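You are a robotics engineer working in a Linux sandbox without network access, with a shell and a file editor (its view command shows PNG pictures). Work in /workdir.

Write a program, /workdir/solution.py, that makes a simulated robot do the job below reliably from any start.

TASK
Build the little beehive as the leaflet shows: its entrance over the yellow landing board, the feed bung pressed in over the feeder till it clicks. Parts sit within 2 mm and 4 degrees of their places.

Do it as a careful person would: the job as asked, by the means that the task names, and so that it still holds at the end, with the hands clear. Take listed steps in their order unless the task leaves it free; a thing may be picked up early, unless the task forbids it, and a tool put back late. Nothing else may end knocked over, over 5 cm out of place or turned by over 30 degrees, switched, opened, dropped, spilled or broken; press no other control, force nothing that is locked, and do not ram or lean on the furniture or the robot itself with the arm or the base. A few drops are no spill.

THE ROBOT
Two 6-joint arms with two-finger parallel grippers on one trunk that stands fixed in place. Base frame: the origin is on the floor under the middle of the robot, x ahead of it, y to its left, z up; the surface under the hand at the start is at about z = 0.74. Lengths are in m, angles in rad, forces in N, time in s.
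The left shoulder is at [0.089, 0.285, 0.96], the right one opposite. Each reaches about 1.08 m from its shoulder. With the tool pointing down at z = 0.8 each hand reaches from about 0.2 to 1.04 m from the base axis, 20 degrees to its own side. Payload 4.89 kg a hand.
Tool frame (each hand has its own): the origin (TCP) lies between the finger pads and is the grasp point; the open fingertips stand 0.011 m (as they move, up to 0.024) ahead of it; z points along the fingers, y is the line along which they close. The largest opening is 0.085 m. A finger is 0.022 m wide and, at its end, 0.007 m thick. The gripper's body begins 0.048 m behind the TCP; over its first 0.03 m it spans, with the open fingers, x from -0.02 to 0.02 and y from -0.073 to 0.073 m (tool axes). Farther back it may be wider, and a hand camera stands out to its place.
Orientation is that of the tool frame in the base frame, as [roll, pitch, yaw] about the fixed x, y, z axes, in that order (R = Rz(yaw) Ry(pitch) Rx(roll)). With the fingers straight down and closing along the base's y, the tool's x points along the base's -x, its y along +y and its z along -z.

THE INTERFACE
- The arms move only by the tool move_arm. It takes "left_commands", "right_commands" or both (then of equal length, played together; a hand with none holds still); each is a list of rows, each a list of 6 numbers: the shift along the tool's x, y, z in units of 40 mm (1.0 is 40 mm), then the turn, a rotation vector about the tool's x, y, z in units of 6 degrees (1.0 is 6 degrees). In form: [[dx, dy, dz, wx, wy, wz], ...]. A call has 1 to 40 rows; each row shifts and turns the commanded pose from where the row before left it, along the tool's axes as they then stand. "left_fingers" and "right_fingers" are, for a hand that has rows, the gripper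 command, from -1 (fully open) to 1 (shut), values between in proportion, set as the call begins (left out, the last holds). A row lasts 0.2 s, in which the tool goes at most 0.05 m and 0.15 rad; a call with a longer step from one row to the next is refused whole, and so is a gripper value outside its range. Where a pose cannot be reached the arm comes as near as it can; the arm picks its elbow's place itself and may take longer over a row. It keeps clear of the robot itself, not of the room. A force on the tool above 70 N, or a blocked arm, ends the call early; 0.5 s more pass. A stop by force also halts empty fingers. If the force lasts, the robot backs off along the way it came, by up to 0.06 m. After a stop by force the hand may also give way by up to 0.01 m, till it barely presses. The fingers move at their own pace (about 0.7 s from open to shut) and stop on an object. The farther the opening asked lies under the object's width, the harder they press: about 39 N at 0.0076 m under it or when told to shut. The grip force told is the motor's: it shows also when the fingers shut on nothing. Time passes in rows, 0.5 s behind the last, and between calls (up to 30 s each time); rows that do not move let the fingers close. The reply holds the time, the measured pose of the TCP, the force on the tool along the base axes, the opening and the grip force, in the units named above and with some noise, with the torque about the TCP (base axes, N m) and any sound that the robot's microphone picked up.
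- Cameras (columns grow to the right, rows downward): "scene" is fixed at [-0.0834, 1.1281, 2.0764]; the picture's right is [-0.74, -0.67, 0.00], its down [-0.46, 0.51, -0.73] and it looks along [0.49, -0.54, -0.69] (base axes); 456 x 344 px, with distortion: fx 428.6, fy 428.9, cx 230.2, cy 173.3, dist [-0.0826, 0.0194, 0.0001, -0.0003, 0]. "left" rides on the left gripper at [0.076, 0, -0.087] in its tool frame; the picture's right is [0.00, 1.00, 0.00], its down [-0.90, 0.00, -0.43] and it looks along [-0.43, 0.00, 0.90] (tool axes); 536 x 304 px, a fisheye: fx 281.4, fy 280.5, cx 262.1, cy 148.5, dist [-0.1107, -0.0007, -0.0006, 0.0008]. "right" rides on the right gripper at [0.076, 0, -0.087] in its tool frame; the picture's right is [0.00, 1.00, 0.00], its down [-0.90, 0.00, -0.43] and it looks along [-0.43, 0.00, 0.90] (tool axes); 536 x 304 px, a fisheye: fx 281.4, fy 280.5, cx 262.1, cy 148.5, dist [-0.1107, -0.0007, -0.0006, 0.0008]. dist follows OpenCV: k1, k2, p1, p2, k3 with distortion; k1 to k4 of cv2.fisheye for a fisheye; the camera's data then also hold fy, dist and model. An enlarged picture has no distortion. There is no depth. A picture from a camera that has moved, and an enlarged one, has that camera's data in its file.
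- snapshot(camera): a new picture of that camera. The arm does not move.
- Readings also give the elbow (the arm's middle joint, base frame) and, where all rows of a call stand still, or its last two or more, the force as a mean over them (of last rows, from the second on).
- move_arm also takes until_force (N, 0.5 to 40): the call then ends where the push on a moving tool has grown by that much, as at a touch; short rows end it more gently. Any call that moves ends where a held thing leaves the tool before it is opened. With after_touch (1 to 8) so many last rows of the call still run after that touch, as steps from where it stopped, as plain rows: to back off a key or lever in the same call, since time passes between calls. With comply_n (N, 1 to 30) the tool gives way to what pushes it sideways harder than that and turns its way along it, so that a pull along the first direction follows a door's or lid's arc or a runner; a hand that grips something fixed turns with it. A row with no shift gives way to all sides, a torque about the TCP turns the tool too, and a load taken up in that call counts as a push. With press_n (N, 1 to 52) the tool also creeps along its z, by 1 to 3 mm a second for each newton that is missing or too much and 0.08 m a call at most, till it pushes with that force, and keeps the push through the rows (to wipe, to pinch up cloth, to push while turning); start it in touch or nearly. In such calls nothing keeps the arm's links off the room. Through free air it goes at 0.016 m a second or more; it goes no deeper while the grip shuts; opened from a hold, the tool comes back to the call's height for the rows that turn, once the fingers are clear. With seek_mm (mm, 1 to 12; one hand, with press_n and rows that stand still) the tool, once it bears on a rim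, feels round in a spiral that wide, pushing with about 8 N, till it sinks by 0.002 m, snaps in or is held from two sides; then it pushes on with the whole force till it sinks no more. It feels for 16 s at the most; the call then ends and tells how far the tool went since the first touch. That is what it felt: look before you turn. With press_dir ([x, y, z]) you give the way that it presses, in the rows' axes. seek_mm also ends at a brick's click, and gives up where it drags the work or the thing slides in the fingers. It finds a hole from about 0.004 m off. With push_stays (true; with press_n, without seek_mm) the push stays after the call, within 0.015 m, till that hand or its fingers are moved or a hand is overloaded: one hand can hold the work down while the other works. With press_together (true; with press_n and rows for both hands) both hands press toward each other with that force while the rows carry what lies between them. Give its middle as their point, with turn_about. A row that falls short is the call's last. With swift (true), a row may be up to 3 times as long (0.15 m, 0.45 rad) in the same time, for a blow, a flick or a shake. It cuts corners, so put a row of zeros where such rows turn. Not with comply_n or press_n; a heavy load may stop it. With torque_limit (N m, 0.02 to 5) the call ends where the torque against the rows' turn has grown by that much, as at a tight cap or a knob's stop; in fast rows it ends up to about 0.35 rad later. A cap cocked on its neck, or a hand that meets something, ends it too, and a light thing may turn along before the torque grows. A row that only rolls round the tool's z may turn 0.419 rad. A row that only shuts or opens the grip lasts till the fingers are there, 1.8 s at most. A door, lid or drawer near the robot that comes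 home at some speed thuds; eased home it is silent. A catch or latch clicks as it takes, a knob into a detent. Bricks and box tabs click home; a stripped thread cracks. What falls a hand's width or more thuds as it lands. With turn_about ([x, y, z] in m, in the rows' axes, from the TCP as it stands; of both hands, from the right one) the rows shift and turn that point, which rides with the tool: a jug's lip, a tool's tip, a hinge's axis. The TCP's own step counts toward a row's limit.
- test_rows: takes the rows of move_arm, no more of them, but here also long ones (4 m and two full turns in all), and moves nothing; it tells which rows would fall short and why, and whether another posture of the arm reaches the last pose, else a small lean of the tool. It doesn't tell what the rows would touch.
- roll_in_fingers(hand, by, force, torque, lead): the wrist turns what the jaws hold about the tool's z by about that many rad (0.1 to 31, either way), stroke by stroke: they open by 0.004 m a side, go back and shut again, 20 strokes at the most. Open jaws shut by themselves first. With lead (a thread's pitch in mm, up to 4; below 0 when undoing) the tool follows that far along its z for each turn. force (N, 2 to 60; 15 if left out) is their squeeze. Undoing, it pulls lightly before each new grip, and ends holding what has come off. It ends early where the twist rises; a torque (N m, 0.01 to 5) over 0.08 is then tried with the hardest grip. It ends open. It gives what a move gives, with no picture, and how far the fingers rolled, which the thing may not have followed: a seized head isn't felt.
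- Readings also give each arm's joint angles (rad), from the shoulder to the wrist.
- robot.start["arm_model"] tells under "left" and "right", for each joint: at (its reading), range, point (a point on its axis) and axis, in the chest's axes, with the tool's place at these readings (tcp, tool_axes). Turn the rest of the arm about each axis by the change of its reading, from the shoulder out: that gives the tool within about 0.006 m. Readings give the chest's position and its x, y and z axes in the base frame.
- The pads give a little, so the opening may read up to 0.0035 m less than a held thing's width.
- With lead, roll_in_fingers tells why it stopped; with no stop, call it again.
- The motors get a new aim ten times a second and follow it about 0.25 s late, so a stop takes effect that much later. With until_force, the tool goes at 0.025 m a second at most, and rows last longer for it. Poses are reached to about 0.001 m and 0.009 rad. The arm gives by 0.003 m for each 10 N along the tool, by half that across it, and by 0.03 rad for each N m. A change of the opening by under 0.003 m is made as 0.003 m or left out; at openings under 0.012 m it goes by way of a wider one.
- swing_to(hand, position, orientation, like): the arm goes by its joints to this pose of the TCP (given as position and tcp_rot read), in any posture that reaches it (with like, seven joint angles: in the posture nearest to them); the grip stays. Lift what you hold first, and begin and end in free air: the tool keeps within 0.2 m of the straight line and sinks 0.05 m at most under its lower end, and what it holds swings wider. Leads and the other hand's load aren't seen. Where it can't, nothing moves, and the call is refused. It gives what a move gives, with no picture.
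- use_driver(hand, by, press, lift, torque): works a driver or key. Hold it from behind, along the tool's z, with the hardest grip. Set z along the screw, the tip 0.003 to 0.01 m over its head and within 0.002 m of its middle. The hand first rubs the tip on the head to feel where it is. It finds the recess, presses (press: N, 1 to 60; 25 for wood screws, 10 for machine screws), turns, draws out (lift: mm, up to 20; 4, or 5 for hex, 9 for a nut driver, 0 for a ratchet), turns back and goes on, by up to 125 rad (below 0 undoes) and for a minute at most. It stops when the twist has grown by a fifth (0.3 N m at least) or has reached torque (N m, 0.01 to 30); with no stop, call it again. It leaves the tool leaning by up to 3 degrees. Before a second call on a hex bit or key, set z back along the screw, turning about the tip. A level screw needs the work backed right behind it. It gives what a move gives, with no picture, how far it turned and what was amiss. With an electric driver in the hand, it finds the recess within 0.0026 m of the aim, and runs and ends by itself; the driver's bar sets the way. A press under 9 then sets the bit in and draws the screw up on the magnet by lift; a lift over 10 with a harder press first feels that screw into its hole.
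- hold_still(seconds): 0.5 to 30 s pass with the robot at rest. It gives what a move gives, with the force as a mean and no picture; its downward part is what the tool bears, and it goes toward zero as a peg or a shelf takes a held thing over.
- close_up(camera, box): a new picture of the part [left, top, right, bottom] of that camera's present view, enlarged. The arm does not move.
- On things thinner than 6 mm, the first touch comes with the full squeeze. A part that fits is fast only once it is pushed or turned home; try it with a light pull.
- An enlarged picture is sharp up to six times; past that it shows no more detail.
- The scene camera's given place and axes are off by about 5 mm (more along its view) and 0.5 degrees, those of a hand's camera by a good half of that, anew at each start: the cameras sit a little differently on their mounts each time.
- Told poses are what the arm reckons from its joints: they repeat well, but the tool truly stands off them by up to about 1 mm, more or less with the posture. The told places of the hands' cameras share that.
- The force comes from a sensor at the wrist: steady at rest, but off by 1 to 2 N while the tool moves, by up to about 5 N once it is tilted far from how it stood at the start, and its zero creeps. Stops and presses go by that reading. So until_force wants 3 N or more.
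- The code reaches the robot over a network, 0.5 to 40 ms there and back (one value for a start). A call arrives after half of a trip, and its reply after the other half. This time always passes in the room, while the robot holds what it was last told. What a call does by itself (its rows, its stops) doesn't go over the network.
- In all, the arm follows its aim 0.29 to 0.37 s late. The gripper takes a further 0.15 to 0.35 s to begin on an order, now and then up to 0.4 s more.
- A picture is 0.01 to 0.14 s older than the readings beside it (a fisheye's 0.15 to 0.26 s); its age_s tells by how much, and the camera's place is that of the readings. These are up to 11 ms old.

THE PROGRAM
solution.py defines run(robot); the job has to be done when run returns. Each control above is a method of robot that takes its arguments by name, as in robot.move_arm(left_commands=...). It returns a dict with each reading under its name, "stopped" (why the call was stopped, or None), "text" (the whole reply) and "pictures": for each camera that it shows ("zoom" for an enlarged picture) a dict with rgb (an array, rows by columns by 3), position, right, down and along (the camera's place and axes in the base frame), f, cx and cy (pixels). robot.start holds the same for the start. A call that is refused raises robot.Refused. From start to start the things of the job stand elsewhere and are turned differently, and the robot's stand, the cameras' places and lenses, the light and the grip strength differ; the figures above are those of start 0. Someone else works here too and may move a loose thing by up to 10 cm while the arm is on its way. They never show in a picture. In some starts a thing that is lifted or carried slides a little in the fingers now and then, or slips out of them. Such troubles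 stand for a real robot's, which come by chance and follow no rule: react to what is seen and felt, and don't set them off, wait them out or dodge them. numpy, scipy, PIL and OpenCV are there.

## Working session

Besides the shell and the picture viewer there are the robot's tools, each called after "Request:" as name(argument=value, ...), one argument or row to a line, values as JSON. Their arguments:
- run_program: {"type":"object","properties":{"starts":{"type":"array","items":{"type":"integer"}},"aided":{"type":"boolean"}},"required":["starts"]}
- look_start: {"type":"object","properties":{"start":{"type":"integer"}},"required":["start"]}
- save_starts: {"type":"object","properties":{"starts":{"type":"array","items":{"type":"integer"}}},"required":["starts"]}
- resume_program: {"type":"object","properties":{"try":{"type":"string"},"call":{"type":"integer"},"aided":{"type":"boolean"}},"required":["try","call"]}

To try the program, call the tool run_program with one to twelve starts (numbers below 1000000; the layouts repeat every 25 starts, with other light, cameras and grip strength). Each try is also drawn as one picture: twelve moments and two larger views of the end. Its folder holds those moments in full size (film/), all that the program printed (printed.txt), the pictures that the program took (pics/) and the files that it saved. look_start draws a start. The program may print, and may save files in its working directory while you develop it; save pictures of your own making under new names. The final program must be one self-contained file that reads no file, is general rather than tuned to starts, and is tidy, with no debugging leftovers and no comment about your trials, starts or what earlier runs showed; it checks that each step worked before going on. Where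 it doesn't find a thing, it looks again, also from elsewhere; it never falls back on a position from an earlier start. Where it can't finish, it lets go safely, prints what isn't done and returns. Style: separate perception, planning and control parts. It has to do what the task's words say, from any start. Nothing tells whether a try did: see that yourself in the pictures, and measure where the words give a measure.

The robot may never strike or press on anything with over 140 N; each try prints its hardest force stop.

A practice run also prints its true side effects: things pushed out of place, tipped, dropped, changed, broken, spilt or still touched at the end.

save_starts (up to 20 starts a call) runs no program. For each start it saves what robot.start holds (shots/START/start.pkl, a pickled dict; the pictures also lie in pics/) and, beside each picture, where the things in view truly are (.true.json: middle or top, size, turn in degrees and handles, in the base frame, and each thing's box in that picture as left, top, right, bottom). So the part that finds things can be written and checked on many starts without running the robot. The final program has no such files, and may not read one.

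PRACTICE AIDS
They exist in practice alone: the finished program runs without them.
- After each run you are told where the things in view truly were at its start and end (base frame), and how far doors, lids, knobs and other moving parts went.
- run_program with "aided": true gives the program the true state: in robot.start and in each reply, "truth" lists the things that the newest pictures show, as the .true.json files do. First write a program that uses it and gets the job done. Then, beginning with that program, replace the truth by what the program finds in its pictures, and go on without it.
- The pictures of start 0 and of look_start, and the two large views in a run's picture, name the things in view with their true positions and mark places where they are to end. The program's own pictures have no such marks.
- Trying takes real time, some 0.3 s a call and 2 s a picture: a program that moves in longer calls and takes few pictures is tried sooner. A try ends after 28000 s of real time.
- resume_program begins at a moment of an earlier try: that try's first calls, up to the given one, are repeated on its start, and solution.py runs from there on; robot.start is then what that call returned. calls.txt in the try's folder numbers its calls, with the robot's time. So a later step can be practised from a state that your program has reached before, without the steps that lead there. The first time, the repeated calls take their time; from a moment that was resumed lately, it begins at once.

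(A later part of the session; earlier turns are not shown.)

```bash
cd /workdir; cat src/21_parts.py src/22_catalogue.py
```

```text
FLOOR = Shape([(-97, 97, -67, 67, 0, 14, "wood"), (-91.5, -7.5, -105, -67, 0, 14, "yellow"),
               (-70, 18, -22, 22, 13, 14, "black"), (-84, -77, -54, 54, 14, 20, "wood"),
               (25.5, 84, -54, 54, 14, 20, "wood")] + mirrored([(-77, 25.5, 29.2, 54, 14, 20, "wood")], 1))
MESH = Shape([(-50, 50, -28, 28, 0, 4, "steel"), (-44, 44, -22, 22, 3, 4, "grid"), (-19, 19, -3, 3, 4, 18, "steel")])
BODY = Shape(mirrored([(85, 97, -67, 67, 0, 110, "blue")], 0)
             + mirrored([(-85, 85, 61.5, 67, 95, 110, "blue"), (-85, 85, 55, 67, 16, 95, "blue"),
                         (-85, -71.5, 55, 61.5, 95, 110, "wood"), (-52.5, -35.5, 55, 61.5, 95, 110, "wood"),
                         (-16.5, 0.5, 55, 61.5, 95, 110, "wood"), (19.5, 85, 55, 61.5, 95, 110, "wood"),
                         (30.4, 34.2, 51, 55, 7, 104, "wood"), (41.8, 45.6, 51, 55, 7, 104, "wood")], 1)
             + [(-85, 85, 55, 67, 0, 16, "blue"), (-85, -67.5, -67, -55, 0, 16, "blue"),
                (-31.5, 85, -67, -55, 0, 16, "blue"),
                (-83.6, -77.3, -74, -67, 0, 51, "wood"), (-21.7, -15.4, -74, -67, 0, 51, "wood"),
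                (-83.6, -71.3, -78, -74, 0, 50, "wood"), (-27.7, -15.4, -78, -74, 0, 50, "wood")])
SLIDE = Shape([(-27, 27, -3, 3, 0, 74, "red"), (-8.7, 8.7, -20, -3, 56, 74, "red")]
              + [(x - 0.9, x + 0.9, -3, 3, 4, 16, "slot") for x in np.linspace(-15, 15, 7)], spacing=2)
DIVISION = Shape([(-3, 3, -54, 54, 0, 97, "wood"), (-3, 3, -34, 34, 62, 90, "zinc")]
                 + mirrored([(-3, 3, 3, 29, z - 2.1, z + 2.1, "black") for z in (68, 76, 84)], 1), spacing=1.5)
FEEDER = Shape(mirrored([(16, 19, -52, 52, 3, 96, "white")], 0) + mirrored([(-16, 16, 49, 52, 3, 96, "white")], 1)
               + [(-16, 16, -3, 3, 76, 96, "white"), (-17.5, 17.5, -50.5, 50.5, 0, 3, "white")])
FRAME = Shape([(-9, 9, -60.5, 60.5, 73, 81, "wood"), (-1, 1, -42, 42, 6, 73, "wax"), (-7.5, 7.5, -42, 42, 0, 6, "wood")]
              + mirrored([(-7.5, 7.5, 42, 48, 0, 73, "wood")], 1))
CROWN = Shape([(-97, 97, -67, 67, 4, 12, "wood"), (-84, 84, -54, 54, 0, 4, "wood"), (0, 12, -58, 58, 12, 30, "wood")]
              + mirrored([(88, 97, -58, 58, 12, 30, "wood")], 0) + mirrored([(-97, 97, 58, 67, 12, 30, "wood")], 1),
              holes=[(-44, 0, 7.2, -1, 12), (60.2, 0, 14.3, -1, 12)])
BUNG = Shape(cylinders=[(0, 0, 14, 0, 11, "wood"), (0, 0, 17.8, 11, 27, "brown")], spacing=2)
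PLUG = Shape(cylinders=[(0, 0, 4.6, 0, 8, "wax"), (0, 0, 6.8, 8, 19, "wood"), (0, 0, 10.8, 19, 35, "orange")], spacing=2)
ROOF = Shape([(-106, 106, -76, 76, 0, 30, "green"), (-60, 60, -7, 7, 30, 48, "wood")])
RACK = Shape([(-107, 107, -48, 48, 0, 8, "wood")]
             + [(x - 3, x + 3, -50, 50, 8, 22, "wood") for x in (-104, -89, -61.5, -38.5, -15.5, 7.5, 30.5, 53.5, 80, 96)])
BLOCK = Shape([(-24, 24, -50, 50, 0, 24, "wood")], cylinders=[(0, 22, 14.6, 23, 24.1, "black"), (0, -28, 7.5, 23, 24.1, "black")])
LEAFLET_FOOT = Shape([(0, 8, -212, 212, 0, 1, "white")])
LEAFLET = Shape([(25 * k, 200 - 25 * k, -212, 212, 0, 68 * (k + 1), "white") for k in range(4)])


WIDEST = 0.085


def fingertip_ahead(opening):
    """How far the fingertips stand ahead of the TCP; the fingers swing on links."""
    return np.sqrt(0.0575 ** 2 - (opening / 2 - 0.0055) ** 2) - 0.033


@functools.lru_cache(maxsize=None)
def _hand_shape(opening_mm, with_camera):
    half, tip = opening_mm / 2, fingertip_ahead(opening_mm * MM) / MM
    knuckle = max(half + 32, 64)
    finger = [(-11, 11, half, half + 7.5, tip - 38, tip), (-8, 8, half + 7.5, half + 13.5, tip - 38, tip - 6),
              (-13, 13, half + 1, half + 22, tip - 45, tip - 33), (-14, 14, half, half + 32, tip - 58, tip - 38),
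              (-20, 20, half * 0.6, knuckle, -78, tip - 54)]
    trunk = [(-20, 20, -38, 38, -78, -50), (-38, 38, -45, 45, -142, -72), (-45, 45, -45, 45, -190, -142),
             (-60, 60, -60, 60, -305, -190)]
    camera = [(58, 104, -22, 22, -122, -78), (30, 70, -12, 12, -135, -100)] if with_camera else []
    return Shape([box + ("hand",) for box in mirrored(finger, 1) + trunk + camera])


def hand_shape(opening, with_camera=True):
    """The gripper and the wrist in the tool's frame."""
    return _hand_shape(int(round(opening / MM)), with_camera)


OPEN_PADS = Shape(mirrored([(-10.8, 4, 42.9, 43.1, -22, 10.8, "hand"), (10.8, 11, 43.9, 49.4, -26.4, 8, "hand"),
                            (6.2, 11, 43.9, 49.4, -26.4, -26.2, "hand")], 1), spacing=1)
CAMERA_IN_TOOL = pose([0.076, 0, -0.087], rot_y(-25.5 * DEG) @ rot_z(90 * DEG))


@dataclasses.dataclass(eq=False)
class Grip:
    """A way to hold a part. Only a `balanced` grip can lift it; the others can drag it.
    A `shallow` grip is taken with the fingertips right down on the part."""
    tool: np.ndarray
    width: float
    opening: float
    cost: float
    balanced: bool
    shallow: bool


def pinch(point, closing, width, play=12, tilts=(0, 15, 30, 45), down=(0, 0, -1), cost=0.0, balanced=True,
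          shallow=False):
    """Grips that close along `closing` on something `width` mm wide. They come from `down`, or tilted
    from it about the closing line, and their fingertips go as deep as the point (mm)."""
    grips, down = [], np.array(down, float)
    for tilt, side in itertools.product({sign * t * DEG for t in tilts for sign in (1, -1)}, (1, -1)):
        across = side * np.array(closing, float)
        along = rot(tilt * across) @ down
        tip = (np.array(point) - down * (11 * abs(np.sin(tilt)) + 6 * np.cos(tilt)) + 6 * along) * MM
        tool = pose(tip - along * fingertip_ahead(width * MM), np.c_[np.cross(across, along), across, along])
        effort = cost + 3 * tilt ** 2 + abs(tilt) * (6 if shallow else 1)
        grips.append(Grip(tool, width * MM, min(width + play, 85) * MM, effort, balanced, shallow))
    return grips


def pinch_round(height, width):
    closings = [(np.cos(angle), np.sin(angle), 0) for angle in np.arange(6) * np.pi / 6]
    return [grip for closing in closings for grip in pinch((0, 0, height), closing, width, tilts=(0, 15, 30))]


def lying(shape, rotation=None, lift=0.0):
    """The shape's pose over the table's top when it rests on it, turned like this, with its middle at the origin."""
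    place = pose(rotation=rotation)
    middle = apply(place, shape.centre)
    return shifted(place, [-middle[0], -middle[1], lift - height_over_table(shape, shifted(place, TABLE_Z * UP))])


@dataclasses.dataclass(eq=False)
class Kind:
    """A kind of part. `turns` is in how many turns about its z it looks the same, `rests` are the ways it
    lies, and `mass` (kg) is given where it matters."""
    name: str
    shape: Shape
    turns: int = 1
    grips: list = ()
    rests: list = ()
    mass: float = 0.0

    def __post_init__(self):
        self.rests = list(self.rests) or [lying(self.shape)]

    def alike(self, place):
        return [place @ pose(rotation=rot_z(2 * np.pi * k / self.turns)) for k in range(self.turns)]


X, Y, ROUND = (1, 0, 0), (0, 1, 0), 12
RACK_BED = 8

HIVE_FLOOR = Kind("floor", FLOOR, mass=0.23, grips=sum(
    [pinch((2, y, 14.6), Y, 24.8, tilts=(0, 10), shallow=True) for y in (-41.6, 41.6)]
    + [pinch((x, y, 14.6), Y, 24.8, balanced=False, shallow=True) for x in (-56, 2) for y in (-41.6, 41.6)]
    + [pinch((x, y, 14.6), X, width, balanced=False, shallow=True) for x, width in ((54.7, 58.5), (-80.5, 7))
       for y in (-10, 10)], []))
MESH_SCREEN = Kind("mesh screen", MESH, 2, pinch((0, 0, 6), Y, 6, tilts=(0, 15, 30)))
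HIVE_BODY = Kind("body", BODY, mass=0.45, grips=sum(
    [pinch((0, y, 80), Y, 12, play=20) for y in (-61, 61)]
    + [pinch((x, 0, 80), X, 12, play=20, cost=0.6) for x in (-91, 91)]
    + [pinch((x, y, 85), Y, 12, play=20, balanced=False) for x in (-62, 62) for y in (-61, 61)]
    + [pinch((x, y, 85), X, 12, play=20, balanced=False) for x in (-91, 91) for y in (-30, 30)], []))
ENTRANCE_SLIDE = Kind("entrance slide", SLIDE, grips=sum(
    [pinch((0, y, z), X, 54, play, (0, 15, 30), (0, -1, 0), abs(z - 32) / 20 + (y + 7) / 8 + 2 / play)
     for y in (-7, -3) for z in (14, 24, 32, 42, 52) for play in (7, 14)]
    + [pinch((0, y, 58), X, 17.4, tilts=(0, 10, 20), cost=(-16 - y) / 10) for y in (-16, -19)]
    + [pinch((0, -5, 65), X, 17.4, down=Y, tilts=(0, 25, 50), cost=1)], []),
    rests=[lying(SLIDE, rot_x(tilt * DEG)) for tilt in (73, 50, 95, -90)] + [lying(SLIDE, lift=RACK_BED * MM)])
DIVISION_BOARD = Kind("division board", DIVISION, 2, pinch((0, 0, 80), X, 6, tilts=(0, 15, 30)),
                      [lying(DIVISION, lift=RACK_BED * MM)])
FONDANT_FEEDER = Kind("feeder", FEEDER, 2, pinch((0, 0, 78), Y, 6, 16, tilts=(0, 10)))
WAX_FRAME = Kind("wax frame", FRAME, 2, pinch((0, 0, 73), X, 18, 10, tilts=(0, 15, 30)), [lying(FRAME, lift=RACK_BED * MM)])
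CROWN_BOARD = Kind("crown board", CROWN, grips=pinch((6, 0, 14.5), X, 12, 16, tilts=(0, 15, 30)))
FEED_BUNG = Kind("feed bung", BUNG, ROUND, pinch_round(14, 35.6))
CELL_PLUG = Kind("cell plug", PLUG, ROUND, pinch_round(22, 21.6))
HIVE_ROOF = Kind("roof", ROOF, 2, pinch((0, 0, 32), Y, 14, 16)
                 + sum([pinch((x, 0, 32), Y, 14, 16, balanced=False) for x in (-45, 45)], []))
FRAME_RACK, BUNG_BLOCK, LEAFLET_STAND = Kind("rack", RACK), Kind("bung block", BLOCK), Kind("leaflet", LEAFLET)

RACK_SLOTS = [(DIVISION_BOARD, 88), (WAX_FRAME, 42), (WAX_FRAME, -4), (WAX_FRAME, -50)]
FULL_RACK = joined([(RACK, (0, 0, 0))] + [(kind.shape, (x, 0, RACK_BED)) for kind, x in RACK_SLOTS])


@dataclasses.dataclass(eq=False)
class Step:
    """A step of the leaflet: the part goes to `seat` in the frame of the part `host`, coming down the
    last `depth` within it. It may be let go up to `drop` above its seat. All in mm.

    A part that `covers` its host hides it from the hand's camera. One with a `stand_off` is held that far
    aside while it is measured. One that `clicks` has to be pressed home."""
    kind: Kind
    host: Kind
    seat: tuple
    depth: float
    drop: float = 0.0
    covers: bool = False
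    stand_off: tuple = (0, 0, 0)
    clicks: bool = False

    def goals(self, host):
        return self.kind.alike(host @ pose(np.array(self.seat) * MM))


STEPS = [
    Step(MESH_SCREEN, HIVE_FLOOR, (-25.8, 0, 14), 6),
    Step(HIVE_BODY, HIVE_FLOOR, (0, 0, 14), 6, covers=True),
    Step(ENTRANCE_SLIDE, HIVE_BODY, (-49.5, -70.5, 0), 51, stand_off=(0, -6, 0)),
    Step(DIVISION_BOARD, HIVE_BODY, (38, 0, 6), 104),
    Step(FONDANT_FEEDER, HIVE_BODY, (65.4, 0, 6), 104),
    Step(WAX_FRAME, HIVE_BODY, (10, 0, 22), 88, 11),
    Step(WAX_FRAME, HIVE_BODY, (-26, 0, 22), 88, 11),
    Step(WAX_FRAME, HIVE_BODY, (-62, 0, 22), 88, 11),
    Step(CROWN_BOARD, HIVE_BODY, (0, 0, 106), 4, covers=True),
    Step(FEED_BUNG, CROWN_BOARD, (60.2, 0, 1), 11, clicks=True),
    Step(CELL_PLUG, CROWN_BOARD, (-44, 0, -7), 19),
    Step(HIVE_ROOF, CROWN_BOARD, (0, 0, 8), 22, covers=True),
]
```

```bash
cd /workdir; cat src/30_vision.py src/31_search.py
```

```text
# ======================================================================================
# Perception: pictures and fitting models to their edges
# ======================================================================================


# Colour of each material against the table's: log red/green, log green/blue and log brightness,
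# then how far each of the three may stray.
TONES = {
    "table": (0.0, 0.0, 0.0, 0.05, 0.07, 0.6), "wood": (0.09, 0.07, 0.0, 0.055, 0.085, 0.7),
    "orange": (0.38, 0.54, -0.15, 0.12, 0.19, 0.7), "red": (0.67, 0.03, -0.4, 0.17, 0.14, 0.8),
    "slot": (0.58, 0.0, -0.8, 0.25, 0.15, 0.5), "brown": (0.23, 0.09, -0.7, 0.06, 0.11, 0.7),
    "white": (-0.13, -0.13, 0.3, 0.045, 0.06, 0.7), "blue": (-0.38, -0.35, -0.4, 0.12, 0.12, 0.8),
    "green": (-0.4, 0.02, -0.5, 0.11, 0.12, 0.7), "yellow": (0.04, 0.77, -0.1, 0.08, 0.2, 0.7),
    "wax": (0.18, 0.75, -0.7, 0.13, 0.35, 0.9), "steel": (-0.19, -0.24, 0.3, 0.05, 0.06, 0.6),
    "grid": (-0.18, -0.21, 0.0, 0.045, 0.055, 0.5), "black": (0.02, 0.03, -1.0, 0.18, 0.25, 0.45),
    "zinc": (0.0, 0.0, -0.6, 0.15, 0.2, 0.6),
}


class Camera:
    """What has been learnt about a camera: how it sits on its mount and how it sees the table."""

    def __init__(self):
        self.mount = np.eye(4)
        self.table_tone = np.array([0.21, 0.32, 0.0])


class View:
    """A picture from a hand's camera, with the tool's pose and the opening at which it was taken."""

    def __init__(self, picture, source, hand, tool, opening):
        self.source, self.hand, self.tool, self.opening = source, hand, tool, opening
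        self.told = tool @ CAMERA_IN_TOOL
        self.focal = np.array([picture["f"], picture.get("fy", picture["f"])])
        self.middle = np.array([picture["cx"], picture["cy"]])
        self.model, self.dist = picture.get("model"), picture.get("dist")
        self.rgb = picture["rgb"]
        self.hidden = [(hand_shape(opening, False), tool)]
        self._gradients = {}

    @property
    def camera(self):
        return self.told @ self.source.mount

    @property
    def eye(self):
        return self.camera[:3, 3]

    def project(self, points, camera=None):
        local = apply(inverse(self.camera if camera is None else camera), points)
        flat, depth = local[..., :2], local[..., 2:]
        if self.model == "fisheye":
            radius = np.linalg.norm(flat, axis=-1, keepdims=True) + 1e-12
            angle = np.minimum(np.arctan2(radius, depth), 1.6)
            flat = flat / radius * angle * (1 + sum(k * angle ** (2 * i + 2) for i, k in enumerate(self.dist)))
        else:
            flat = flat / np.maximum(depth, 1e-4)
        return flat * self.focal + self.middle

    def covers(self, pixels, border=3):
        rows, columns = self.rgb.shape[:2]
        inside = (pixels > border).all(-1) & (pixels < [columns - 1 - border, rows - 1 - border]).all(-1)
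        if self.model == "fisheye":
            inside &= np.linalg.norm((pixels - self.middle) / self.focal, axis=-1) < 0.88
        return inside

    def sees(self, points, skip=None):
        """Which points are in the picture and not behind any of the things in `hidden`."""
        seen = self.covers(self.project(points))
        for shape, place in self.hidden:
            if shape is not skip and seen.any():
                back = inverse(place)
                seen[seen] = ~shape.hides(apply(back, points[seen]), apply(back, self.eye), MM)
        return seen

    def slant(self, point):
        """How far from straight down the camera looks at the point."""
        return np.arccos(unit(self.eye - point)[2])

    def pixels_per_metre(self, point):
        local = apply(inverse(self.camera), point)
        return self.focal[0] / (np.linalg.norm(local) if self.model == "fisheye" else max(local[2], 0.02))

    def gradients(self, blur):
        """Column and row gradients of the logarithm of each colour."""
        blur = max(0.8, round(blur * 2) / 2)
        if blur not in self._gradients:
            image = np.log(cv2.GaussianBlur(self.rgb.astype(np.float32), (0, 0), blur) + 0.2 * self.rgb.mean())
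            grey = image.mean(2, keepdims=True)
            image = (grey + 2.0 * (image - grey)).astype(np.float32)
            self._gradients[blur] = [cv2.Sobel(image, cv2.CV_32F, *d, ksize=1) * blur for d in ((1, 0), (0, 1))]
        return self._gradients[blur]

    def tones(self):
        """The picture as log red/green, log green/blue and log brightness against the usual one."""
        image = np.log(cv2.GaussianBlur(self.rgb.astype(np.float32), (0, 0), 0.9) + 3)
        rows, columns = image.shape[:2]
        brightness = image.mean(2)
        brightness -= np.percentile(brightness[:3 * rows // 4, columns // 6:5 * columns // 6], 60)
        return np.dstack([image[..., 0] - image[..., 1], image[..., 1] - image[..., 2], brightness])

    def likeness(self, tones, material):
        """From 0 to 1, how well tones of this picture match the material."""
        usual, stray = np.reshape(TONES[material], (2, 3))
        off = (tones - np.float32(self.source.table_tone + usual)) / np.float32(stray)
        return np.exp(np.square(off) @ np.full(3, -0.5, np.float32))


def sample(image, pixels):
    """Bilinear samples of the image at pixels of the shape (rows, columns, 2)."""
    return cv2.remap(image, np.ascontiguousarray(pixels, np.float32), None, cv2.INTER_LINEAR)


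class EdgeProfiles:
    """Edge strength across each visible model edge of one part in one view."""
    STEP = 0.5

    def __init__(self, view, shape, place, reach, most=1500):
        self.view = view
        points, tangents = shape.outline(apply(inverse(place), view.eye))
        seen = view.sees(apply(place, points), skip=shape)
        seen = np.flatnonzero(seen)[::seen.sum() // most + 1]
        points, tangents = points[seen], tangents[seen]
        pixels = view.project(apply(place, points))
        along = view.project(apply(place, points + MM * tangents)) - pixels
        self.scale = view.pixels_per_metre(apply(place, shape.centre))
        length = np.linalg.norm(along, axis=1)
        long_enough = length > 0.25 * MM * self.scale
        self.points, self.tangents, self.pixels = points[long_enough], tangents[long_enough], pixels[long_enough]
        along = along[long_enough] / length[long_enough, None]
        self.share = self._shares()
        self.normals = along[:, ::-1] * [1, -1]
        half = int(max(reach * self.scale, 3) / self.STEP) + 1
        self.offsets = np.arange(-half, half + 1) * self.STEP
        self.strength = np.zeros((len(self.points), len(self.offsets)), np.float32)
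        if len(self.points):
            gx, gy = view.gradients(0.2 * MM * self.scale)
            line = self.pixels[:, None] + self.offsets[:, None] * self.normals[:, None]
            spread = max(1.0, 0.8 * MM * self.scale)
            nx, ny = self.normals[:, 0, None, None], self.normals[:, 1, None, None]
            across = sum(nx * sample(gx, line + k * spread * along[:, None])
                         + ny * sample(gy, line + k * spread * along[:, None]) for k in (-1, 0, 1)) / 3
            self.strength = np.linalg.norm(across, axis=2)
        self._find_peaks()

    def _shares(self):
        """The weight of each point. The points of one edge err together, so a long edge counts little more than a short one."""
        lines = np.round(np.c_[np.cross(self.points, self.tangents) / (0.1 * MM), 10 * np.abs(self.tangents)])
        _, line, counts = np.unique(lines, axis=0, return_inverse=True, return_counts=True)
        return 1 / (0.4 + counts[line.ravel()] / 14)

    def _find_peaks(self):
        before, here, after = self.strength[:, :-2], self.strength[:, 1:-1], self.strength[:, 2:]
        is_peak = (here > before) & (here >= after) & (here > 0.015)
        self.peak_weight = np.where(is_peak, here ** 2 / (here ** 2 + 0.06 ** 2), 0.0)
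        bend = np.minimum(before - 2 * here + after, -1e-9)
        self.peak_offset = self.offsets[1:-1] + self.STEP * np.clip(0.5 * (before - after) / bend, -1, 1)

    def moved(self, place, camera=None):
        """How far each edge point lies along its normal from where it was sampled, in pixels."""
        return ((self.view.project(apply(place, self.points), camera) - self.pixels) * self.normals).sum(1)

    def pull(self, moved, spread):
        """For each edge point the offset of the picture's edge that it belongs to, and a weight."""
        sigma = max(spread * self.scale, 0.6)
        weights = self.peak_weight * np.exp(-0.5 * ((self.peak_offset - moved[:, None]) / sigma) ** 2)
        total = weights.sum(1)
        return (weights * self.peak_offset).sum(1) / (total + 1e-9), total / (total + 0.25), sigma

    def equations(self, moved_at, x, spread):
        """Normal equations for the step from x that brings the edge points onto the picture's edges."""
        moved, slopes = slopes_of(moved_at, x)
        target, weight, sigma = self.pull(moved, spread)
        weighted = slopes * weight * self.share * 0.25 / sigma ** 2
        return weighted @ slopes.T, weighted @ (target - moved)

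    def closeness(self, spread):
        """For each edge point and offset, from 0 to 1, how clearly the picture has an edge near there."""
        sigma = max(spread * self.scale, 0.7) / self.STEP
        padded = np.pad(self.peak_weight, ((0, 0), (1, 1)))
        result = padded.copy()
        for k in range(1, min(int(2.5 * sigma) + 1, padded.shape[1])):
            faded = padded * np.exp(-0.5 * (k / sigma) ** 2)
            result[:, k:] = np.maximum(result[:, k:], faded[:, :-k])
            result[:, :-k] = np.maximum(result[:, :-k], faded[:, k:])
        return result

    def look_up(self, table, moved):
        columns = np.clip(np.round((moved - self.offsets[0]) / self.STEP).astype(int), 0, len(self.offsets) - 1)
        return table[np.arange(len(table)), columns]


SCHEDULE = ((3 * MM, 1.0 * MM), (2 * MM, 0.5 * MM))


def leeway_of(shifts, turns):
    """How far a pose may be off: three shifts in mm and three turns in degrees."""
    return np.r_[np.multiply(shifts, MM), np.multiply(turns, DEG)]


STANDING = leeway_of((9, 9, 0.15), (0.05, 0.05, 6))
STANDING_NEAR = leeway_of((3, 3, 0.15), (0.05, 0.05, 2))


def slopes_of(moved_at, x):
    moved = moved_at(x)
    return moved, np.array([moved_at(x + d) - moved for d in 1e-5 * np.eye(len(x))]) / 1e-5


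def likeliest_change(profiles, placed, leeway):
    """Tries many changes within the leeway, then ever nearer to the best, with the edges' motion taken as linear."""
    random = np.random.default_rng(0)
    motions = [slopes_of(lambda x: edges.moved(placed(x)), np.zeros(6)) for edges in profiles]
    tries = np.vstack([np.zeros(6), random.uniform(-1, 1, (3000, 6))])
    for spread, scatter in ((1.2 * MM, 0.12), (0.8 * MM, 0.05), (0.5 * MM, 0.0)):
        score = sum(edges.look_up(edges.closeness(spread), moved + (tries * leeway) @ slopes) @ edges.share
                    for edges, (moved, slopes) in zip(profiles, motions))
        best = tries[np.argsort(-score * (1 - 0.01 * (tries ** 2).sum(1)))[:25]]
        tries = np.vstack([best, np.repeat(best, 40, axis=0) + scatter * random.normal(size=(1000, 6))])
    return best[0] * leeway


def edge_quality(shape, place, views):
    """From about 0 for chance to 1, how well the shape's edges lie on those of the pictures."""
    here, chance, shares = [], [], []
    for edges in (EdgeProfiles(view, shape, place, 5 * MM) for view in views):
        table = edges.closeness(0.5 * MM)
        here.extend(edges.look_up(table, np.zeros(len(table))))
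        chance.extend(table.mean(1))
        shares.extend(edges.share)
    if len(here) <= 12:
        return 0.0
    here, chance = np.average([here, chance], axis=1, weights=shares)
    return (here - chance) / (1 - chance)


def fit_pose(shape, start, views, leeway, pivot=None, axes=np.eye(3)):
    """The pose within the leeway of start at which the shape's edges lie on those of the pictures.

    The leeway counts along the axes and about the pivot."""
    pivot = apply(start, shape.centre) if pivot is None else pivot

    def placed(x):
        return nudged(start, np.r_[axes @ x[:3], axes @ x[3:]], pivot)

    reach = min(np.linalg.norm(leeway[:3]) + shape.radius * leeway[3:].max(), 25 * MM)
    change = likeliest_change([EdgeProfiles(view, shape, start, reach, most=350) for view in views], placed, leeway)
    for reach, spread in SCHEDULE:
        profiles = [EdgeProfiles(view, shape, placed(change), reach) for view in views]
        for _ in range(5):
            normal, right = np.diag(leeway ** -2.0), -change / leeway ** 2
            for edges in profiles:
                matrix, vector = edges.equations(lambda x: edges.moved(placed(x)), change, spread)
                normal, right = normal + matrix, right + vector
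            change = change + 1.3 * np.linalg.solve(normal, right)
    return placed(change)


def locate_camera(views):
    """Corrects where a hand's camera sits on its mount, from how it sees the pads of the wide open fingers."""
    views = [copy.copy(view) for view in views]
    for view in views:
        view.hidden, view.told = [], CAMERA_IN_TOOL
    camera = views[0].camera
    rough = fit_pose(OPEN_PADS, np.eye(4), views, leeway_of((8, 8, 13), (0.2, 0.2, 0.4)), camera[:3, 3], camera[:3, :3])
    fits = [fit_pose(OPEN_PADS, shifted(rough, slid * MM * UP), views, leeway_of((1, 1, 1), (0.05, 0.05, 0.3)))
            for slid in (-6, -3, 0, 3, 6)]
    pads = max(fits, key=lambda place: edge_quality(OPEN_PADS, place, views))
    views[0].source.mount = inverse(CAMERA_IN_TOOL) @ inverse(pads) @ camera


def calibrate(standing, views):
    """Corrects how the hand cameras are turned on their mounts, from pictures of parts that stand on the table.

    standing: a list of [shape, pose]; the poses are refined along with the cameras."""
    sources = list({id(view.source): view.source for view in views}.values())
    leeway = np.r_[np.tile(leeway_of((0.03, 0.03, 0.06), (0.3, 0.3, 0.1)), len(sources)),
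                   np.tile([20 * MM, 20 * MM, 10 * DEG], len(standing))]
    mounts, places = [source.mount for source in sources], [place for _, place in standing]

    def mounted(c, x):
        return mounts[c] @ nudged(np.eye(4), x, inverse(CAMERA_IN_TOOL)[:3, 3])

    def placed(k, x):
        return nudged(places[k], np.array([x[0], x[1], 0, 0, 0, x[2]]))

    change = np.zeros(len(leeway))
    for reach, spread in ((9 * MM, 4 * MM), (7 * MM, 3 * MM), (5 * MM, 2 * MM)) + SCHEDULE + SCHEDULE[-1:]:
        pairs = []
        for (k, (shape, place)), view in itertools.product(enumerate(standing), views):
            if view.covers(view.project(apply(place, shape.centre))) and view.slant(place[:3, 3]) < 50 * DEG:
                c = sources.index(view.source)
                slots = np.r_[6 * c + np.arange(6), 6 * len(sources) + 3 * k + np.arange(3)]
                pairs.append((EdgeProfiles(view, shape, place, reach), c, k, slots))
        for _ in range(3):
            normal, right = np.diag(leeway ** -2.0), -change / leeway ** 2
            for edges, c, k, slots in pairs:
                matrix, vector = edges.equations(
                    lambda x: edges.moved(placed(k, x[6:]), edges.view.told @ mounted(c, x[:6])), change[slots], spread)
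                normal[np.ix_(slots, slots)] += matrix
                right[slots] += vector
            change = change + 1.3 * np.linalg.solve(normal, right)
        for c, source in enumerate(sources):
            source.mount = mounted(c, change[6 * c:6 * c + 6])
        for k, entry in enumerate(standing):
            entry[1] = placed(k, change[6 * len(sources) + 3 * k:])


def colour_match(shape, place, views):
    """From 0 to 1, how well the faces of the shape have their colours in the pictures."""
    matches = {}
    for view in views:
        points, materials = shape.patches(apply(inverse(place), view.eye))
        points = apply(place, points)
        seen = view.sees(points, skip=shape)
        for material in np.unique(materials[seen]):
            tones = sample(view.tones, view.project(points[seen & (materials == material)])[None])[0]
            matches.setdefault(material, []).extend(view.likeness(tones, material))
    weights = [np.sqrt(len(values)) for values in matches.values()]
    return np.average([np.mean(values) for values in matches.values()], weights=weights) if matches else 0.0


# ======================================================================================
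# Perception: searching an area for a part
# ======================================================================================


def table_tone(views):
    """The usual colour of the table's top in these pictures."""
    spots = np.array(list(itertools.product(np.arange(0.68, 1.0, 0.01), np.arange(-0.5, 0.5, 0.01), [TABLE_Z])))
    tones = np.vstack([sample(view.tones, view.project(spots[view.sees(spots)])[None])[0] for view in views])
    tone = np.median(tones, axis=0)
    for width in (0.1, 0.06, 0.04):
        tone = np.median(tones[np.abs(tones - tone)[:, :2].max(1) < width], axis=0)
    return tone * [1, 1, 0]


class Overlay:
    """Pictures laid over each other on level planes. What stands at a plane's height comes out sharp."""
    CELL = 3 * MM
    LEVEL = 4 * MM
    DIRECTIONS = 12

    def __init__(self, views, low, high, margin=0.14):
        self.views, self.pad = views, int(margin / self.CELL)
        self.origin = np.asarray(low[:2]) - self.pad * self.CELL
        quarter = np.ceil(((np.asarray(high[:2]) - low[:2]) / self.CELL + 2 * self.pad) / 4).astype(int)
        self.size = 4 * quarter - 2 * self.pad
        self.grid = self.origin + self.CELL * np.indices(4 * quarter).transpose(1, 2, 0)
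        self.coarse_grid = self.origin + self.CELL * (4 * np.indices(quarter).transpose(1, 2, 0) + 1.5)
        self.masks = [self._clear_pixels(view) for view in views]
        self.tensors = [self._edge_tensor(view) for view in views]

    @staticmethod
    def _clear_pixels(view):
        mask = np.ascontiguousarray(view.covers(np.indices(view.rgb.shape[1::-1]).T), np.float32)
        for shape, place in view.hidden:
            for low, high in zip(shape.low, shape.high):
                points = apply(place, list(itertools.product(*np.linspace(low, high, 3).T)))
                points = points[apply(inverse(view.camera), points)[:, 2] > 0.01]
                if len(points):
                    cv2.fillConvexPoly(mask, cv2.convexHull(view.project(points).astype(np.int32)), 0)
        return cv2.erode(mask, np.ones((5, 5)))

    def _edge_tensor(self, view):
        scale = view.focal[0] / max(0.1, view.eye[2] - TABLE_Z)
        gx, gy = view.gradients(1.2 * MM * scale)
        tensor = np.dstack([(gx * gx).sum(2), (gx * gy).sum(2), (gy * gy).sum(2)])
        tensor /= tensor[..., :1] + tensor[..., 2:] + 0.12 ** 2
        return cv2.GaussianBlur(tensor, (0, 0), 1.5 * MM * scale)

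    @functools.lru_cache(maxsize=3)
    def _plane(self, level):
        """For each view: where the plane's cells are in the picture, and how much the view counts there."""
        height = TABLE_Z + level * self.LEVEL
        points = np.dstack([self.coarse_grid, np.full(self.coarse_grid.shape[:2], height)])
        pixels, weights = [], []
        for view, mask in zip(self.views, self.masks):
            steepness = abs(view.eye[2] - height) / np.linalg.norm(points - view.eye, axis=2)
            pixels.append(cv2.resize(view.project(points).astype(np.float32), None, fx=4, fy=4))
            weights.append(sample(mask, pixels[-1]) * cv2.resize(steepness.astype(np.float32) ** 6, None, fx=4, fy=4))
        total = sum(weights) + 0.01
        return [(p, w / total) for p, w in zip(pixels, weights)]

    @functools.lru_cache(maxsize=5)
    def _likeness(self, material):
        return [view.likeness(view.tones, material) for view in self.views]

    @functools.lru_cache(maxsize=50)
    def colour(self, level, material):
        return sum(weight * sample(image, pixels) for image, (pixels, weight) in zip(self._likeness(material), self._plane(level)))

    @functools.lru_cache(maxsize=30)
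    def _edges(self, level):
        """Edge strength times the cosine and the sine of twice the direction of the edge's normal."""
        cosine, sine = 0, 0
        for tensor, (pixels, weight) in zip(self.tensors, self._plane(level)):
            a, b, c = cv2.split(sample(tensor, pixels))
            (ux, vx), (uy, vy) = (cv2.split(np.gradient(pixels, axis=k)) for k in (0, 1))
            xx, yy = a * ux * ux + 2 * b * ux * vx + c * vx * vx, a * uy * uy + 2 * b * uy * vy + c * vy * vy
            xy = a * ux * uy + b * (ux * vy + uy * vx) + c * vx * vy
            share = weight * (a + c) / (xx + yy + 1e-9)
            cosine, sine = cosine + share * (xx - yy), sine + share * 2 * xy
        return cosine, sine

    @functools.lru_cache(maxsize=120)
    def edge(self, level, direction):
        cosine, sine = self._edges(level)
        angle = 2 * np.pi * direction / self.DIRECTIONS
        return np.maximum(0, -float(np.cos(angle)) * cosine - float(np.sin(angle)) * sine)

    def _template(self, shape, rest):
        eye = apply(inverse(rest), [0, 0, 50.0])
        points, tangents = shape.outline(eye)
        tangents = tangents @ rest[:3, :3].T
        level = np.flatnonzero(np.abs(tangents[:, 2]) < 0.7)
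        level = level[np.linspace(0, len(level) - 1, min(90, len(level))).astype(int)]
        edges = apply(rest, points[level]), np.arctan2(tangents[level, 1], tangents[level, 0])
        points, materials = shape.patches(eye)
        chosen = []
        for material in np.unique(materials):
            same = np.flatnonzero(materials == material)
            chosen.extend(same[np.linspace(0, len(same) - 1, int(2 * np.sqrt(len(same)))).astype(int)])
        return edges, (apply(rest, points[chosen]), materials[chosen])

    def _gather(self, maps, points):
        total = np.zeros(self.size, np.float32)
        cells = np.clip(self.pad + np.round(points[:, :2] / self.CELL).astype(int), 0, 2 * self.pad)
        for image, (i, j) in zip(maps, cells):
            total += image[i:i + self.size[0], j:j + self.size[1]]
        return total / len(points)

    def candidates(self, shape, rest, yaws, count):
        """The likeliest poses of the shape, lying like `rest` (a pose over the table) but turned by any of yaws."""
        (edge_points, headings), (patch_points, materials) = self._template(shape, rest)
        edge_levels, patch_levels = (np.round(p[:, 2] / self.LEVEL).astype(int) for p in (edge_points, patch_points))
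        for level in np.unique(np.r_[edge_levels, patch_levels]):
            self._edges(level), [self.colour(level, m) for m in materials[patch_levels == level]]
        colours = [self.colour(level, material) for level, material in zip(patch_levels, materials)]
        best, best_yaw = np.zeros(self.size, np.float32), np.zeros(self.size)
        for yaw in yaws:
            directions = np.round((headings + yaw) / np.pi * self.DIRECTIONS).astype(int) % self.DIRECTIONS
            edges = [self.edge(level, direction) for level, direction in zip(edge_levels, directions)]
            score = self._gather(edges, edge_points @ rot_z(yaw).T) * self._gather(colours, patch_points @ rot_z(yaw).T)
            best_yaw[score > best] = yaw
            best = np.maximum(best, score)
        found = []
        for _ in range(count):
            i, j = np.unravel_index(best.argmax(), best.shape)
            if best[i, j] > 0:
                found.append((float(best[i, j]), flat_pose(*self.grid[i + self.pad, j + self.pad], best_yaw[i, j]) @ rest))
            best[max(0, i - 5):i + 6, max(0, j - 5):j + 6] = 0
        return found
```

```bash
cd /workdir; cat src/32_scene.py src/40_kinematics.py
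```

```text
# ======================================================================================
# Perception: where everything is
# ======================================================================================

WORK_AREA = np.array([0.54, -0.68]), np.array([1.2, 0.68])
WALL_BEYOND_TABLE = 0.1
GOOD_MATCH, FAIR_MATCH, POOR_MATCH = 0.22, 0.135, 0.1


class Thing:
    """A part or an obstacle. A part is `loose` until it is `built` into the hive.
    A `lost` thing has to be looked for."""

    def __init__(self, kind, place=None):
        self.kind, self.shape, self.pose = kind, copy.copy(kind.shape), place
        self.built, self.lost = False, place is None

    @property
    def loose(self):
        return bool(self.kind.grips) and not self.built


def match(shape, place, views):
    """How well the pictures show the shape at this pose; GOOD_MATCH or more where they do."""
    return edge_quality(shape, place, views) * np.sqrt(colour_match(shape, place, views))


def fit_resting(kind, shape, start, views, leeway=STANDING):
    """Fits a part that rests on the table or on something. One that doesn't stand upright may also lean."""
    if tilt_of(start) > 20 * DEG:
        axes = rot_z(yaw_of(start))
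        return fit_pose(shape, start, views, leeway_of((7, 7, 5), (12, 5, 8)), axes=axes)
    return fit_pose(shape, start, views, leeway * [1, 1, 1, 1, 1, 0.01 if kind.turns == ROUND else 1], start[:3, 3])


def plainest(shape, places, views):
    """The match and the pose of the first of the places, unless a later one shows clearly better."""
    best = (-np.inf, None)
    for place in places:
        quality = match(shape, place, views)
        if quality > 1.07 * best[0] + 0.025:
            best = (quality, place)
    return best


def refit(kind, shape, start, views):
    """Fits a resting part near where it was or else a little way off. Returns the match and the pose."""
    return plainest(shape, [fit_resting(kind, shape, start, views, leeway) for leeway in (STANDING_NEAR, STANDING)], views)


def stands_in(rack, shape, place):
    return tilt_of(place) < 10 * DEG and gap(RACK, rack.pose, shape, place) < MM and height_over_table(shape, place) < 0.012


def clearest(views, shape, place, count=3):
    """The views that show most of the shape, and from the most nearly above."""
    corners = apply(place, shape.corners)
    ranked = sorted(views, key=lambda view: view.slant(corners.mean(0)) - view.sees(corners, skip=shape).mean())
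    return [view for view in ranked[:count] if view.sees(corners, skip=shape).any()]


class Scene:
    """The things on the table as last seen, the table's outline and the wall on the right."""

    def __init__(self):
        self.things = []
        self.table = None
        self.wall_y = -np.inf

    def of(self, kind):
        return [thing for thing in self.things if thing.kind is kind]

    @property
    def known(self):
        return [thing for thing in self.things if thing.built or not thing.lost]

    def veil(self, views):
        """Tells the views what may hide something in them."""
        for view in views:
            view.hidden = view.hidden[:1] + [(thing.shape, thing.pose) for thing in self.known]
        return views

    def is_free(self, shape, place):
        return all(gap(shape, place, other.shape, other.pose, 0) > -4 * MM for other in self.known if other.shape is not shape)

    def search(self, kind, shape, overlay, rests, count=4):
        """How well the overlay's views show the shape at the best pose, and that pose.
        For each way to rest, up to `count` likely places are tried."""
        yaws = np.arange(0, 360 / kind.turns, 5) * DEG
        best = (0.0, None)
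        for rest in rests:
            upright = tilt_of(rest) < 20 * DEG
            turned = yaws[:1] if upright and kind.turns == ROUND else yaws if upright else np.arange(72) * 5 * DEG
            guesses = (guess for _, guess in overlay.candidates(shape, rest, turned, 4 * count) if self.is_free(shape, guess))
            for guess in itertools.islice(guesses, count):
                views = clearest(overlay.views, shape, guess)
                for start in [guess, half_turned(shape, guess)][:2 if kind.turns == 1 else 1] if views else []:
                    place = fit_resting(kind, shape, start, views)
                    best = max(best, (match(shape, place, views), place), key=lambda entry: entry[0])
                if best[0] > 1.5 * GOOD_MATCH:
                    break
        return best

    def update(self, thing, views, reach=0.0):
        """Fits a resting thing anew, and looks for it up to `reach` from there. Tells whether it was found."""
        quality, place = refit(thing.kind, thing.shape, thing.pose, self.veil(views))
        if reach and quality < 1.5 * GOOD_MATCH:
            middle = apply(thing.pose, thing.shape.centre)[:2]
            overlay = Overlay(views, middle - reach, middle + reach)
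            other, elsewhere = self.search(thing.kind, thing.shape, overlay, thing.kind.rests[:1])
            if other > 1.15 * quality:
                quality, place = other, min(thing.kind.alike(elsewhere), key=lambda p: turn_between(p, thing.pose))
        dbg_fit('update', thing, place, views, quality) #DEBUG
        if quality > FAIR_MATCH:
            self.shift(thing, place)
        return quality > FAIR_MATCH

    def shift(self, thing, place):
        """Takes the thing's new pose over, also for what is built together with it."""
        change = place @ inverse(thing.pose)
        for other in self.things:
            if other is thing or (other.built and thing.built):
                other.pose = change @ other.pose

    def take_stock(self, views):
        """Calibrates the cameras on pictures of the whole table and finds the things in them."""
        for hand in HANDS:
            own = [view for view in views if view.hand == hand]
            locate_camera(own)
            own[0].source.table_tone = table_tone(own)
        self.things = []
        overlay = Overlay(self.veil(views), *WORK_AREA)
        standing = []
        for kind in (HIVE_BODY, HIVE_ROOF, CROWN_BOARD, HIVE_FLOOR, MESH_SCREEN, FONDANT_FEEDER, FRAME_RACK):
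            shape = FULL_RACK if kind is FRAME_RACK else kind.shape
            guesses = overlay.candidates(shape, kind.rests[0], np.arange(0, 360 / kind.turns, 5) * DEG, 6)
            standing += [[shape, guess] for _, guess in guesses if all(gap(shape, guess, *other) > -0.01 for other in standing)][:1]
        calibrate(standing, views)

        overlay = Overlay(views, *WORK_AREA)
        self.things = [Thing(kind) for kind in (HIVE_BODY, HIVE_ROOF, CROWN_BOARD, HIVE_FLOOR)]
        for thing in self.things:
            self.locate(thing, overlay, count=2)
        self.veil(views)
        quality, rack = self.search(FRAME_RACK, FULL_RACK, overlay, FRAME_RACK.rests)
        if quality < FAIR_MATCH:
            self.things = []
            return False
        self.things += [Thing(FRAME_RACK, rack)] + [Thing(kind, rack @ pose([x * MM, 0, RACK_BED * MM])) for kind, x in RACK_SLOTS]
        for kind in (FONDANT_FEEDER, MESH_SCREEN, FEED_BUNG, CELL_PLUG, ENTRANCE_SLIDE, BUNG_BLOCK):
            self.things.append(Thing(kind))
            self.locate(self.things[-1], overlay, count=3)
        behind = Overlay(views, np.array([0.9, -0.5]), np.array([1.18, 0.5]), 0.23)
        feet = behind.candidates(LEAFLET_FOOT, np.eye(4), np.arange(-20, 21, 2) * DEG, 6)
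        self.things += [Thing(LEAFLET_STAND, foot) for _, foot in feet if self.is_free(LEAFLET, foot)][:1]
        self.table = self._table_outline(overlay)
        self.wall_y = self.table[:, 0, 1].min() - WALL_BEYOND_TABLE
        return True

    def locate(self, thing, overlay, better_than=FAIR_MATCH, count=4):
        """Searches the overlay for a thing that stands by itself."""
        self.veil(overlay.views)
        quality, place = self.search(thing.kind, thing.shape, overlay, thing.kind.rests, count)
        dbg(f'  locate {thing.kind.name} q{quality:.2f} (needs {better_than:.2f})', None if place is None else place[:3, 3].round(3)) #DEBUG
        if quality > better_than:
            thing.pose, thing.lost, thing.built = place, False, False

    def revise(self, views):
        """Checks the things against new pictures of the whole table, and searches for those that aren't where they were."""
        overlay = Overlay(self.veil(views), *WORK_AREA)
        floor, rack = self.of(HIVE_FLOOR)[0], self.of(FRAME_RACK)[0]
        if floor.built:
            self._revise_group(floor, [thing for thing in self.things if thing.built], overlay)
        self._revise_group(rack, [thing for thing in self.known if stands_in(rack, thing.shape, thing.pose)], overlay)
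        for thing in sorted(self.things, key=lambda thing: thing.lost):
            if thing.kind in (LEAFLET_STAND, FRAME_RACK) or (thing.built and not thing.lost):
                continue
            quality = 0.0
            if thing in self.known:
                quality, place = refit(thing.kind, thing.shape, thing.pose, clearest(self.veil(views), thing.shape, thing.pose))
                thing.pose = place if quality > GOOD_MATCH and not thing.built else thing.pose
            if quality < GOOD_MATCH:
                self.locate(thing, overlay, GOOD_MATCH + quality / 2 if thing in self.known else FAIR_MATCH)
            thing.lost = thing not in self.known

    def _revise_group(self, base, members, overlay):
        """Finds things anew that move together with their base."""
        whole = joined([(thing.shape, (inverse(base.pose) @ thing.pose)[:3, 3] / MM) for thing in members])
        everything, self.things = self.things, [thing for thing in self.things if thing not in members]
        quality, place = refit(base.kind, whole, base.pose, clearest(self.veil(overlay.views), whole, base.pose))
        if quality < GOOD_MATCH:
            other, elsewhere = self.search(base.kind, whole, overlay, [np.eye(4)])
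            quality, place = (other, elsewhere) if other > 1.3 * quality else (quality, place)
        self.things, base.lost = everything, False
        dbg(f'  group {base.kind.name} q{quality:.2f} moved', ((place - base.pose)[:3, 3] / MM).round(1)) #DEBUG
        if quality > 0.8 * GOOD_MATCH:
            change = place @ inverse(base.pose)
            for thing in members:
                thing.pose = change @ thing.pose

    def _table_outline(self, overlay):
        """The convex outline of the things and of the bare top around them."""
        bare = cv2.GaussianBlur(overlay.colour(0, "table"), (0, 0), 1.5) > 0.45
        bare = cv2.morphologyEx(bare.astype(np.uint8), cv2.MORPH_OPEN, np.ones((7, 7)))
        corners = np.vstack([apply(thing.pose, thing.shape.corners)[:, :2] for thing in self.known])
        among = np.zeros_like(bare)
        cv2.fillConvexPoly(among, cv2.convexHull(((corners - overlay.origin) / overlay.CELL)[:, ::-1].astype(np.int32)), 1)
        _, labels = cv2.connectedComponents(bare)
        top = np.isin(labels, labels[(among & bare) > 0])
        return cv2.convexHull(np.vstack([corners, overlay.grid[top]]).astype(np.float32))

    def on_table(self, shape, place, margin=0.0):
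        return all(cv2.pointPolygonTest(self.table, (float(x), float(y)), True) > margin
                   for x, y, _ in apply(place, shape.corners))


def half_turned(shape, place):
    """The pose turned half way round about the upright through the shape's middle, or its origin if it stands."""
    pivot = place[:3, 3] if tilt_of(place) < 20 * DEG else apply(place, shape.centre)
    return nudged(place, np.array([0, 0, 0, 0, 0, np.pi]), pivot)


# ======================================================================================
# Planning: reach, clearance, grips and paths
# ======================================================================================

SIDE = {"left": 1, "right": -1}
ARM_SPAN = 0.817
WRIST_ROLL_RANGE = 3.0


def other_hand(hand):
    return HANDS[1 - HANDS.index(hand)]


def arm_base(hand):
    return np.array([0.06, SIDE[hand] * 0.42, 0.96])


def arm_posture(hand, tool):
    """For a tool pose: the distance from shoulder to wrist, the wrist's swing and roll, and where
    the wrist's housings are."""
    side, along = SIDE[hand], tool[:3, 2]
    base = arm_base(hand)
    centre = tool[:3, 3] - 0.242 * along - base
    heading = np.arctan2(centre[1], centre[0]) + side * np.arcsin(min(1, 0.134 / np.hypot(*centre[:2])))
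    ahead, across = np.array([np.cos(heading), np.sin(heading), 0]), np.array([-np.sin(heading), np.cos(heading), 0])
    link = unit(np.cross(along, across))
    wrist = centre - 0.1 * link
    swing = np.arccos(np.clip(-side * along @ across, -1, 1))
    roll = -side * np.arctan2(np.cross(-link, tool[:3, 0]) @ along, -link @ tool[:3, 0])
    housings = base + np.array([wrist, wrist + side * 0.13 * across])
    return np.hypot(wrist @ ahead, wrist[2]), swing, roll, housings


def strain(hand, tool):
    """0 for an easy pose of the arm, growing towards its limits, infinite beyond them."""
    span, swing, roll, housings = arm_posture(hand, tool)
    if (span > ARM_SPAN - 0.003 or span < 0.25 or abs(swing - np.pi / 2) > 1.1 or abs(roll) > WRIST_ROLL_RANGE
            or housings[:, 2].min() < TABLE_Z + 0.1):
        return np.inf
    return (max(0, span - 0.76) / 0.04) ** 2 + (max(0, abs(roll) - 2.4) / 0.5) ** 2 + (swing - np.pi / 2) ** 2


def glide(hand, start, end, step=0.04, turn_step=0.12):
    """Poses along the straight line, rolling the way round that the wrist's range allows."""
    twist = 0.0
    rolls = np.unwrap([arm_posture(hand, blend(start, end, s))[2] for s in np.linspace(0, 1, 9)])
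    if abs(rolls[-1]) > np.pi and abs(rolls[-1] - rolls[0]) > 0.3:
        twist = SIDE[hand] * np.sign(rolls[-1]) * 2 * np.pi
    probe = [blend(start, end, s) @ pose(rotation=rot_z(s * twist)) for s in np.linspace(0, 1, 13)]
    turn = 12 * max(turn_between(a, b) for a, b in zip(probe, probe[1:]))
    count = max(1, int(np.ceil(max(distance(start, end) / step, turn / turn_step))))
    return [blend(start, end, s) @ pose(rotation=rot_z(s * twist)) for s in np.arange(1, count + 1) / count]


def inward(hand, point):
    """The level direction from the point to the arm's base."""
    return unit((arm_base(hand) - point) * [1, 1, 0])


def backed(tool, length):
    """The tool pose drawn back along the fingers."""
    return tool @ pose([0, 0, -length])
```

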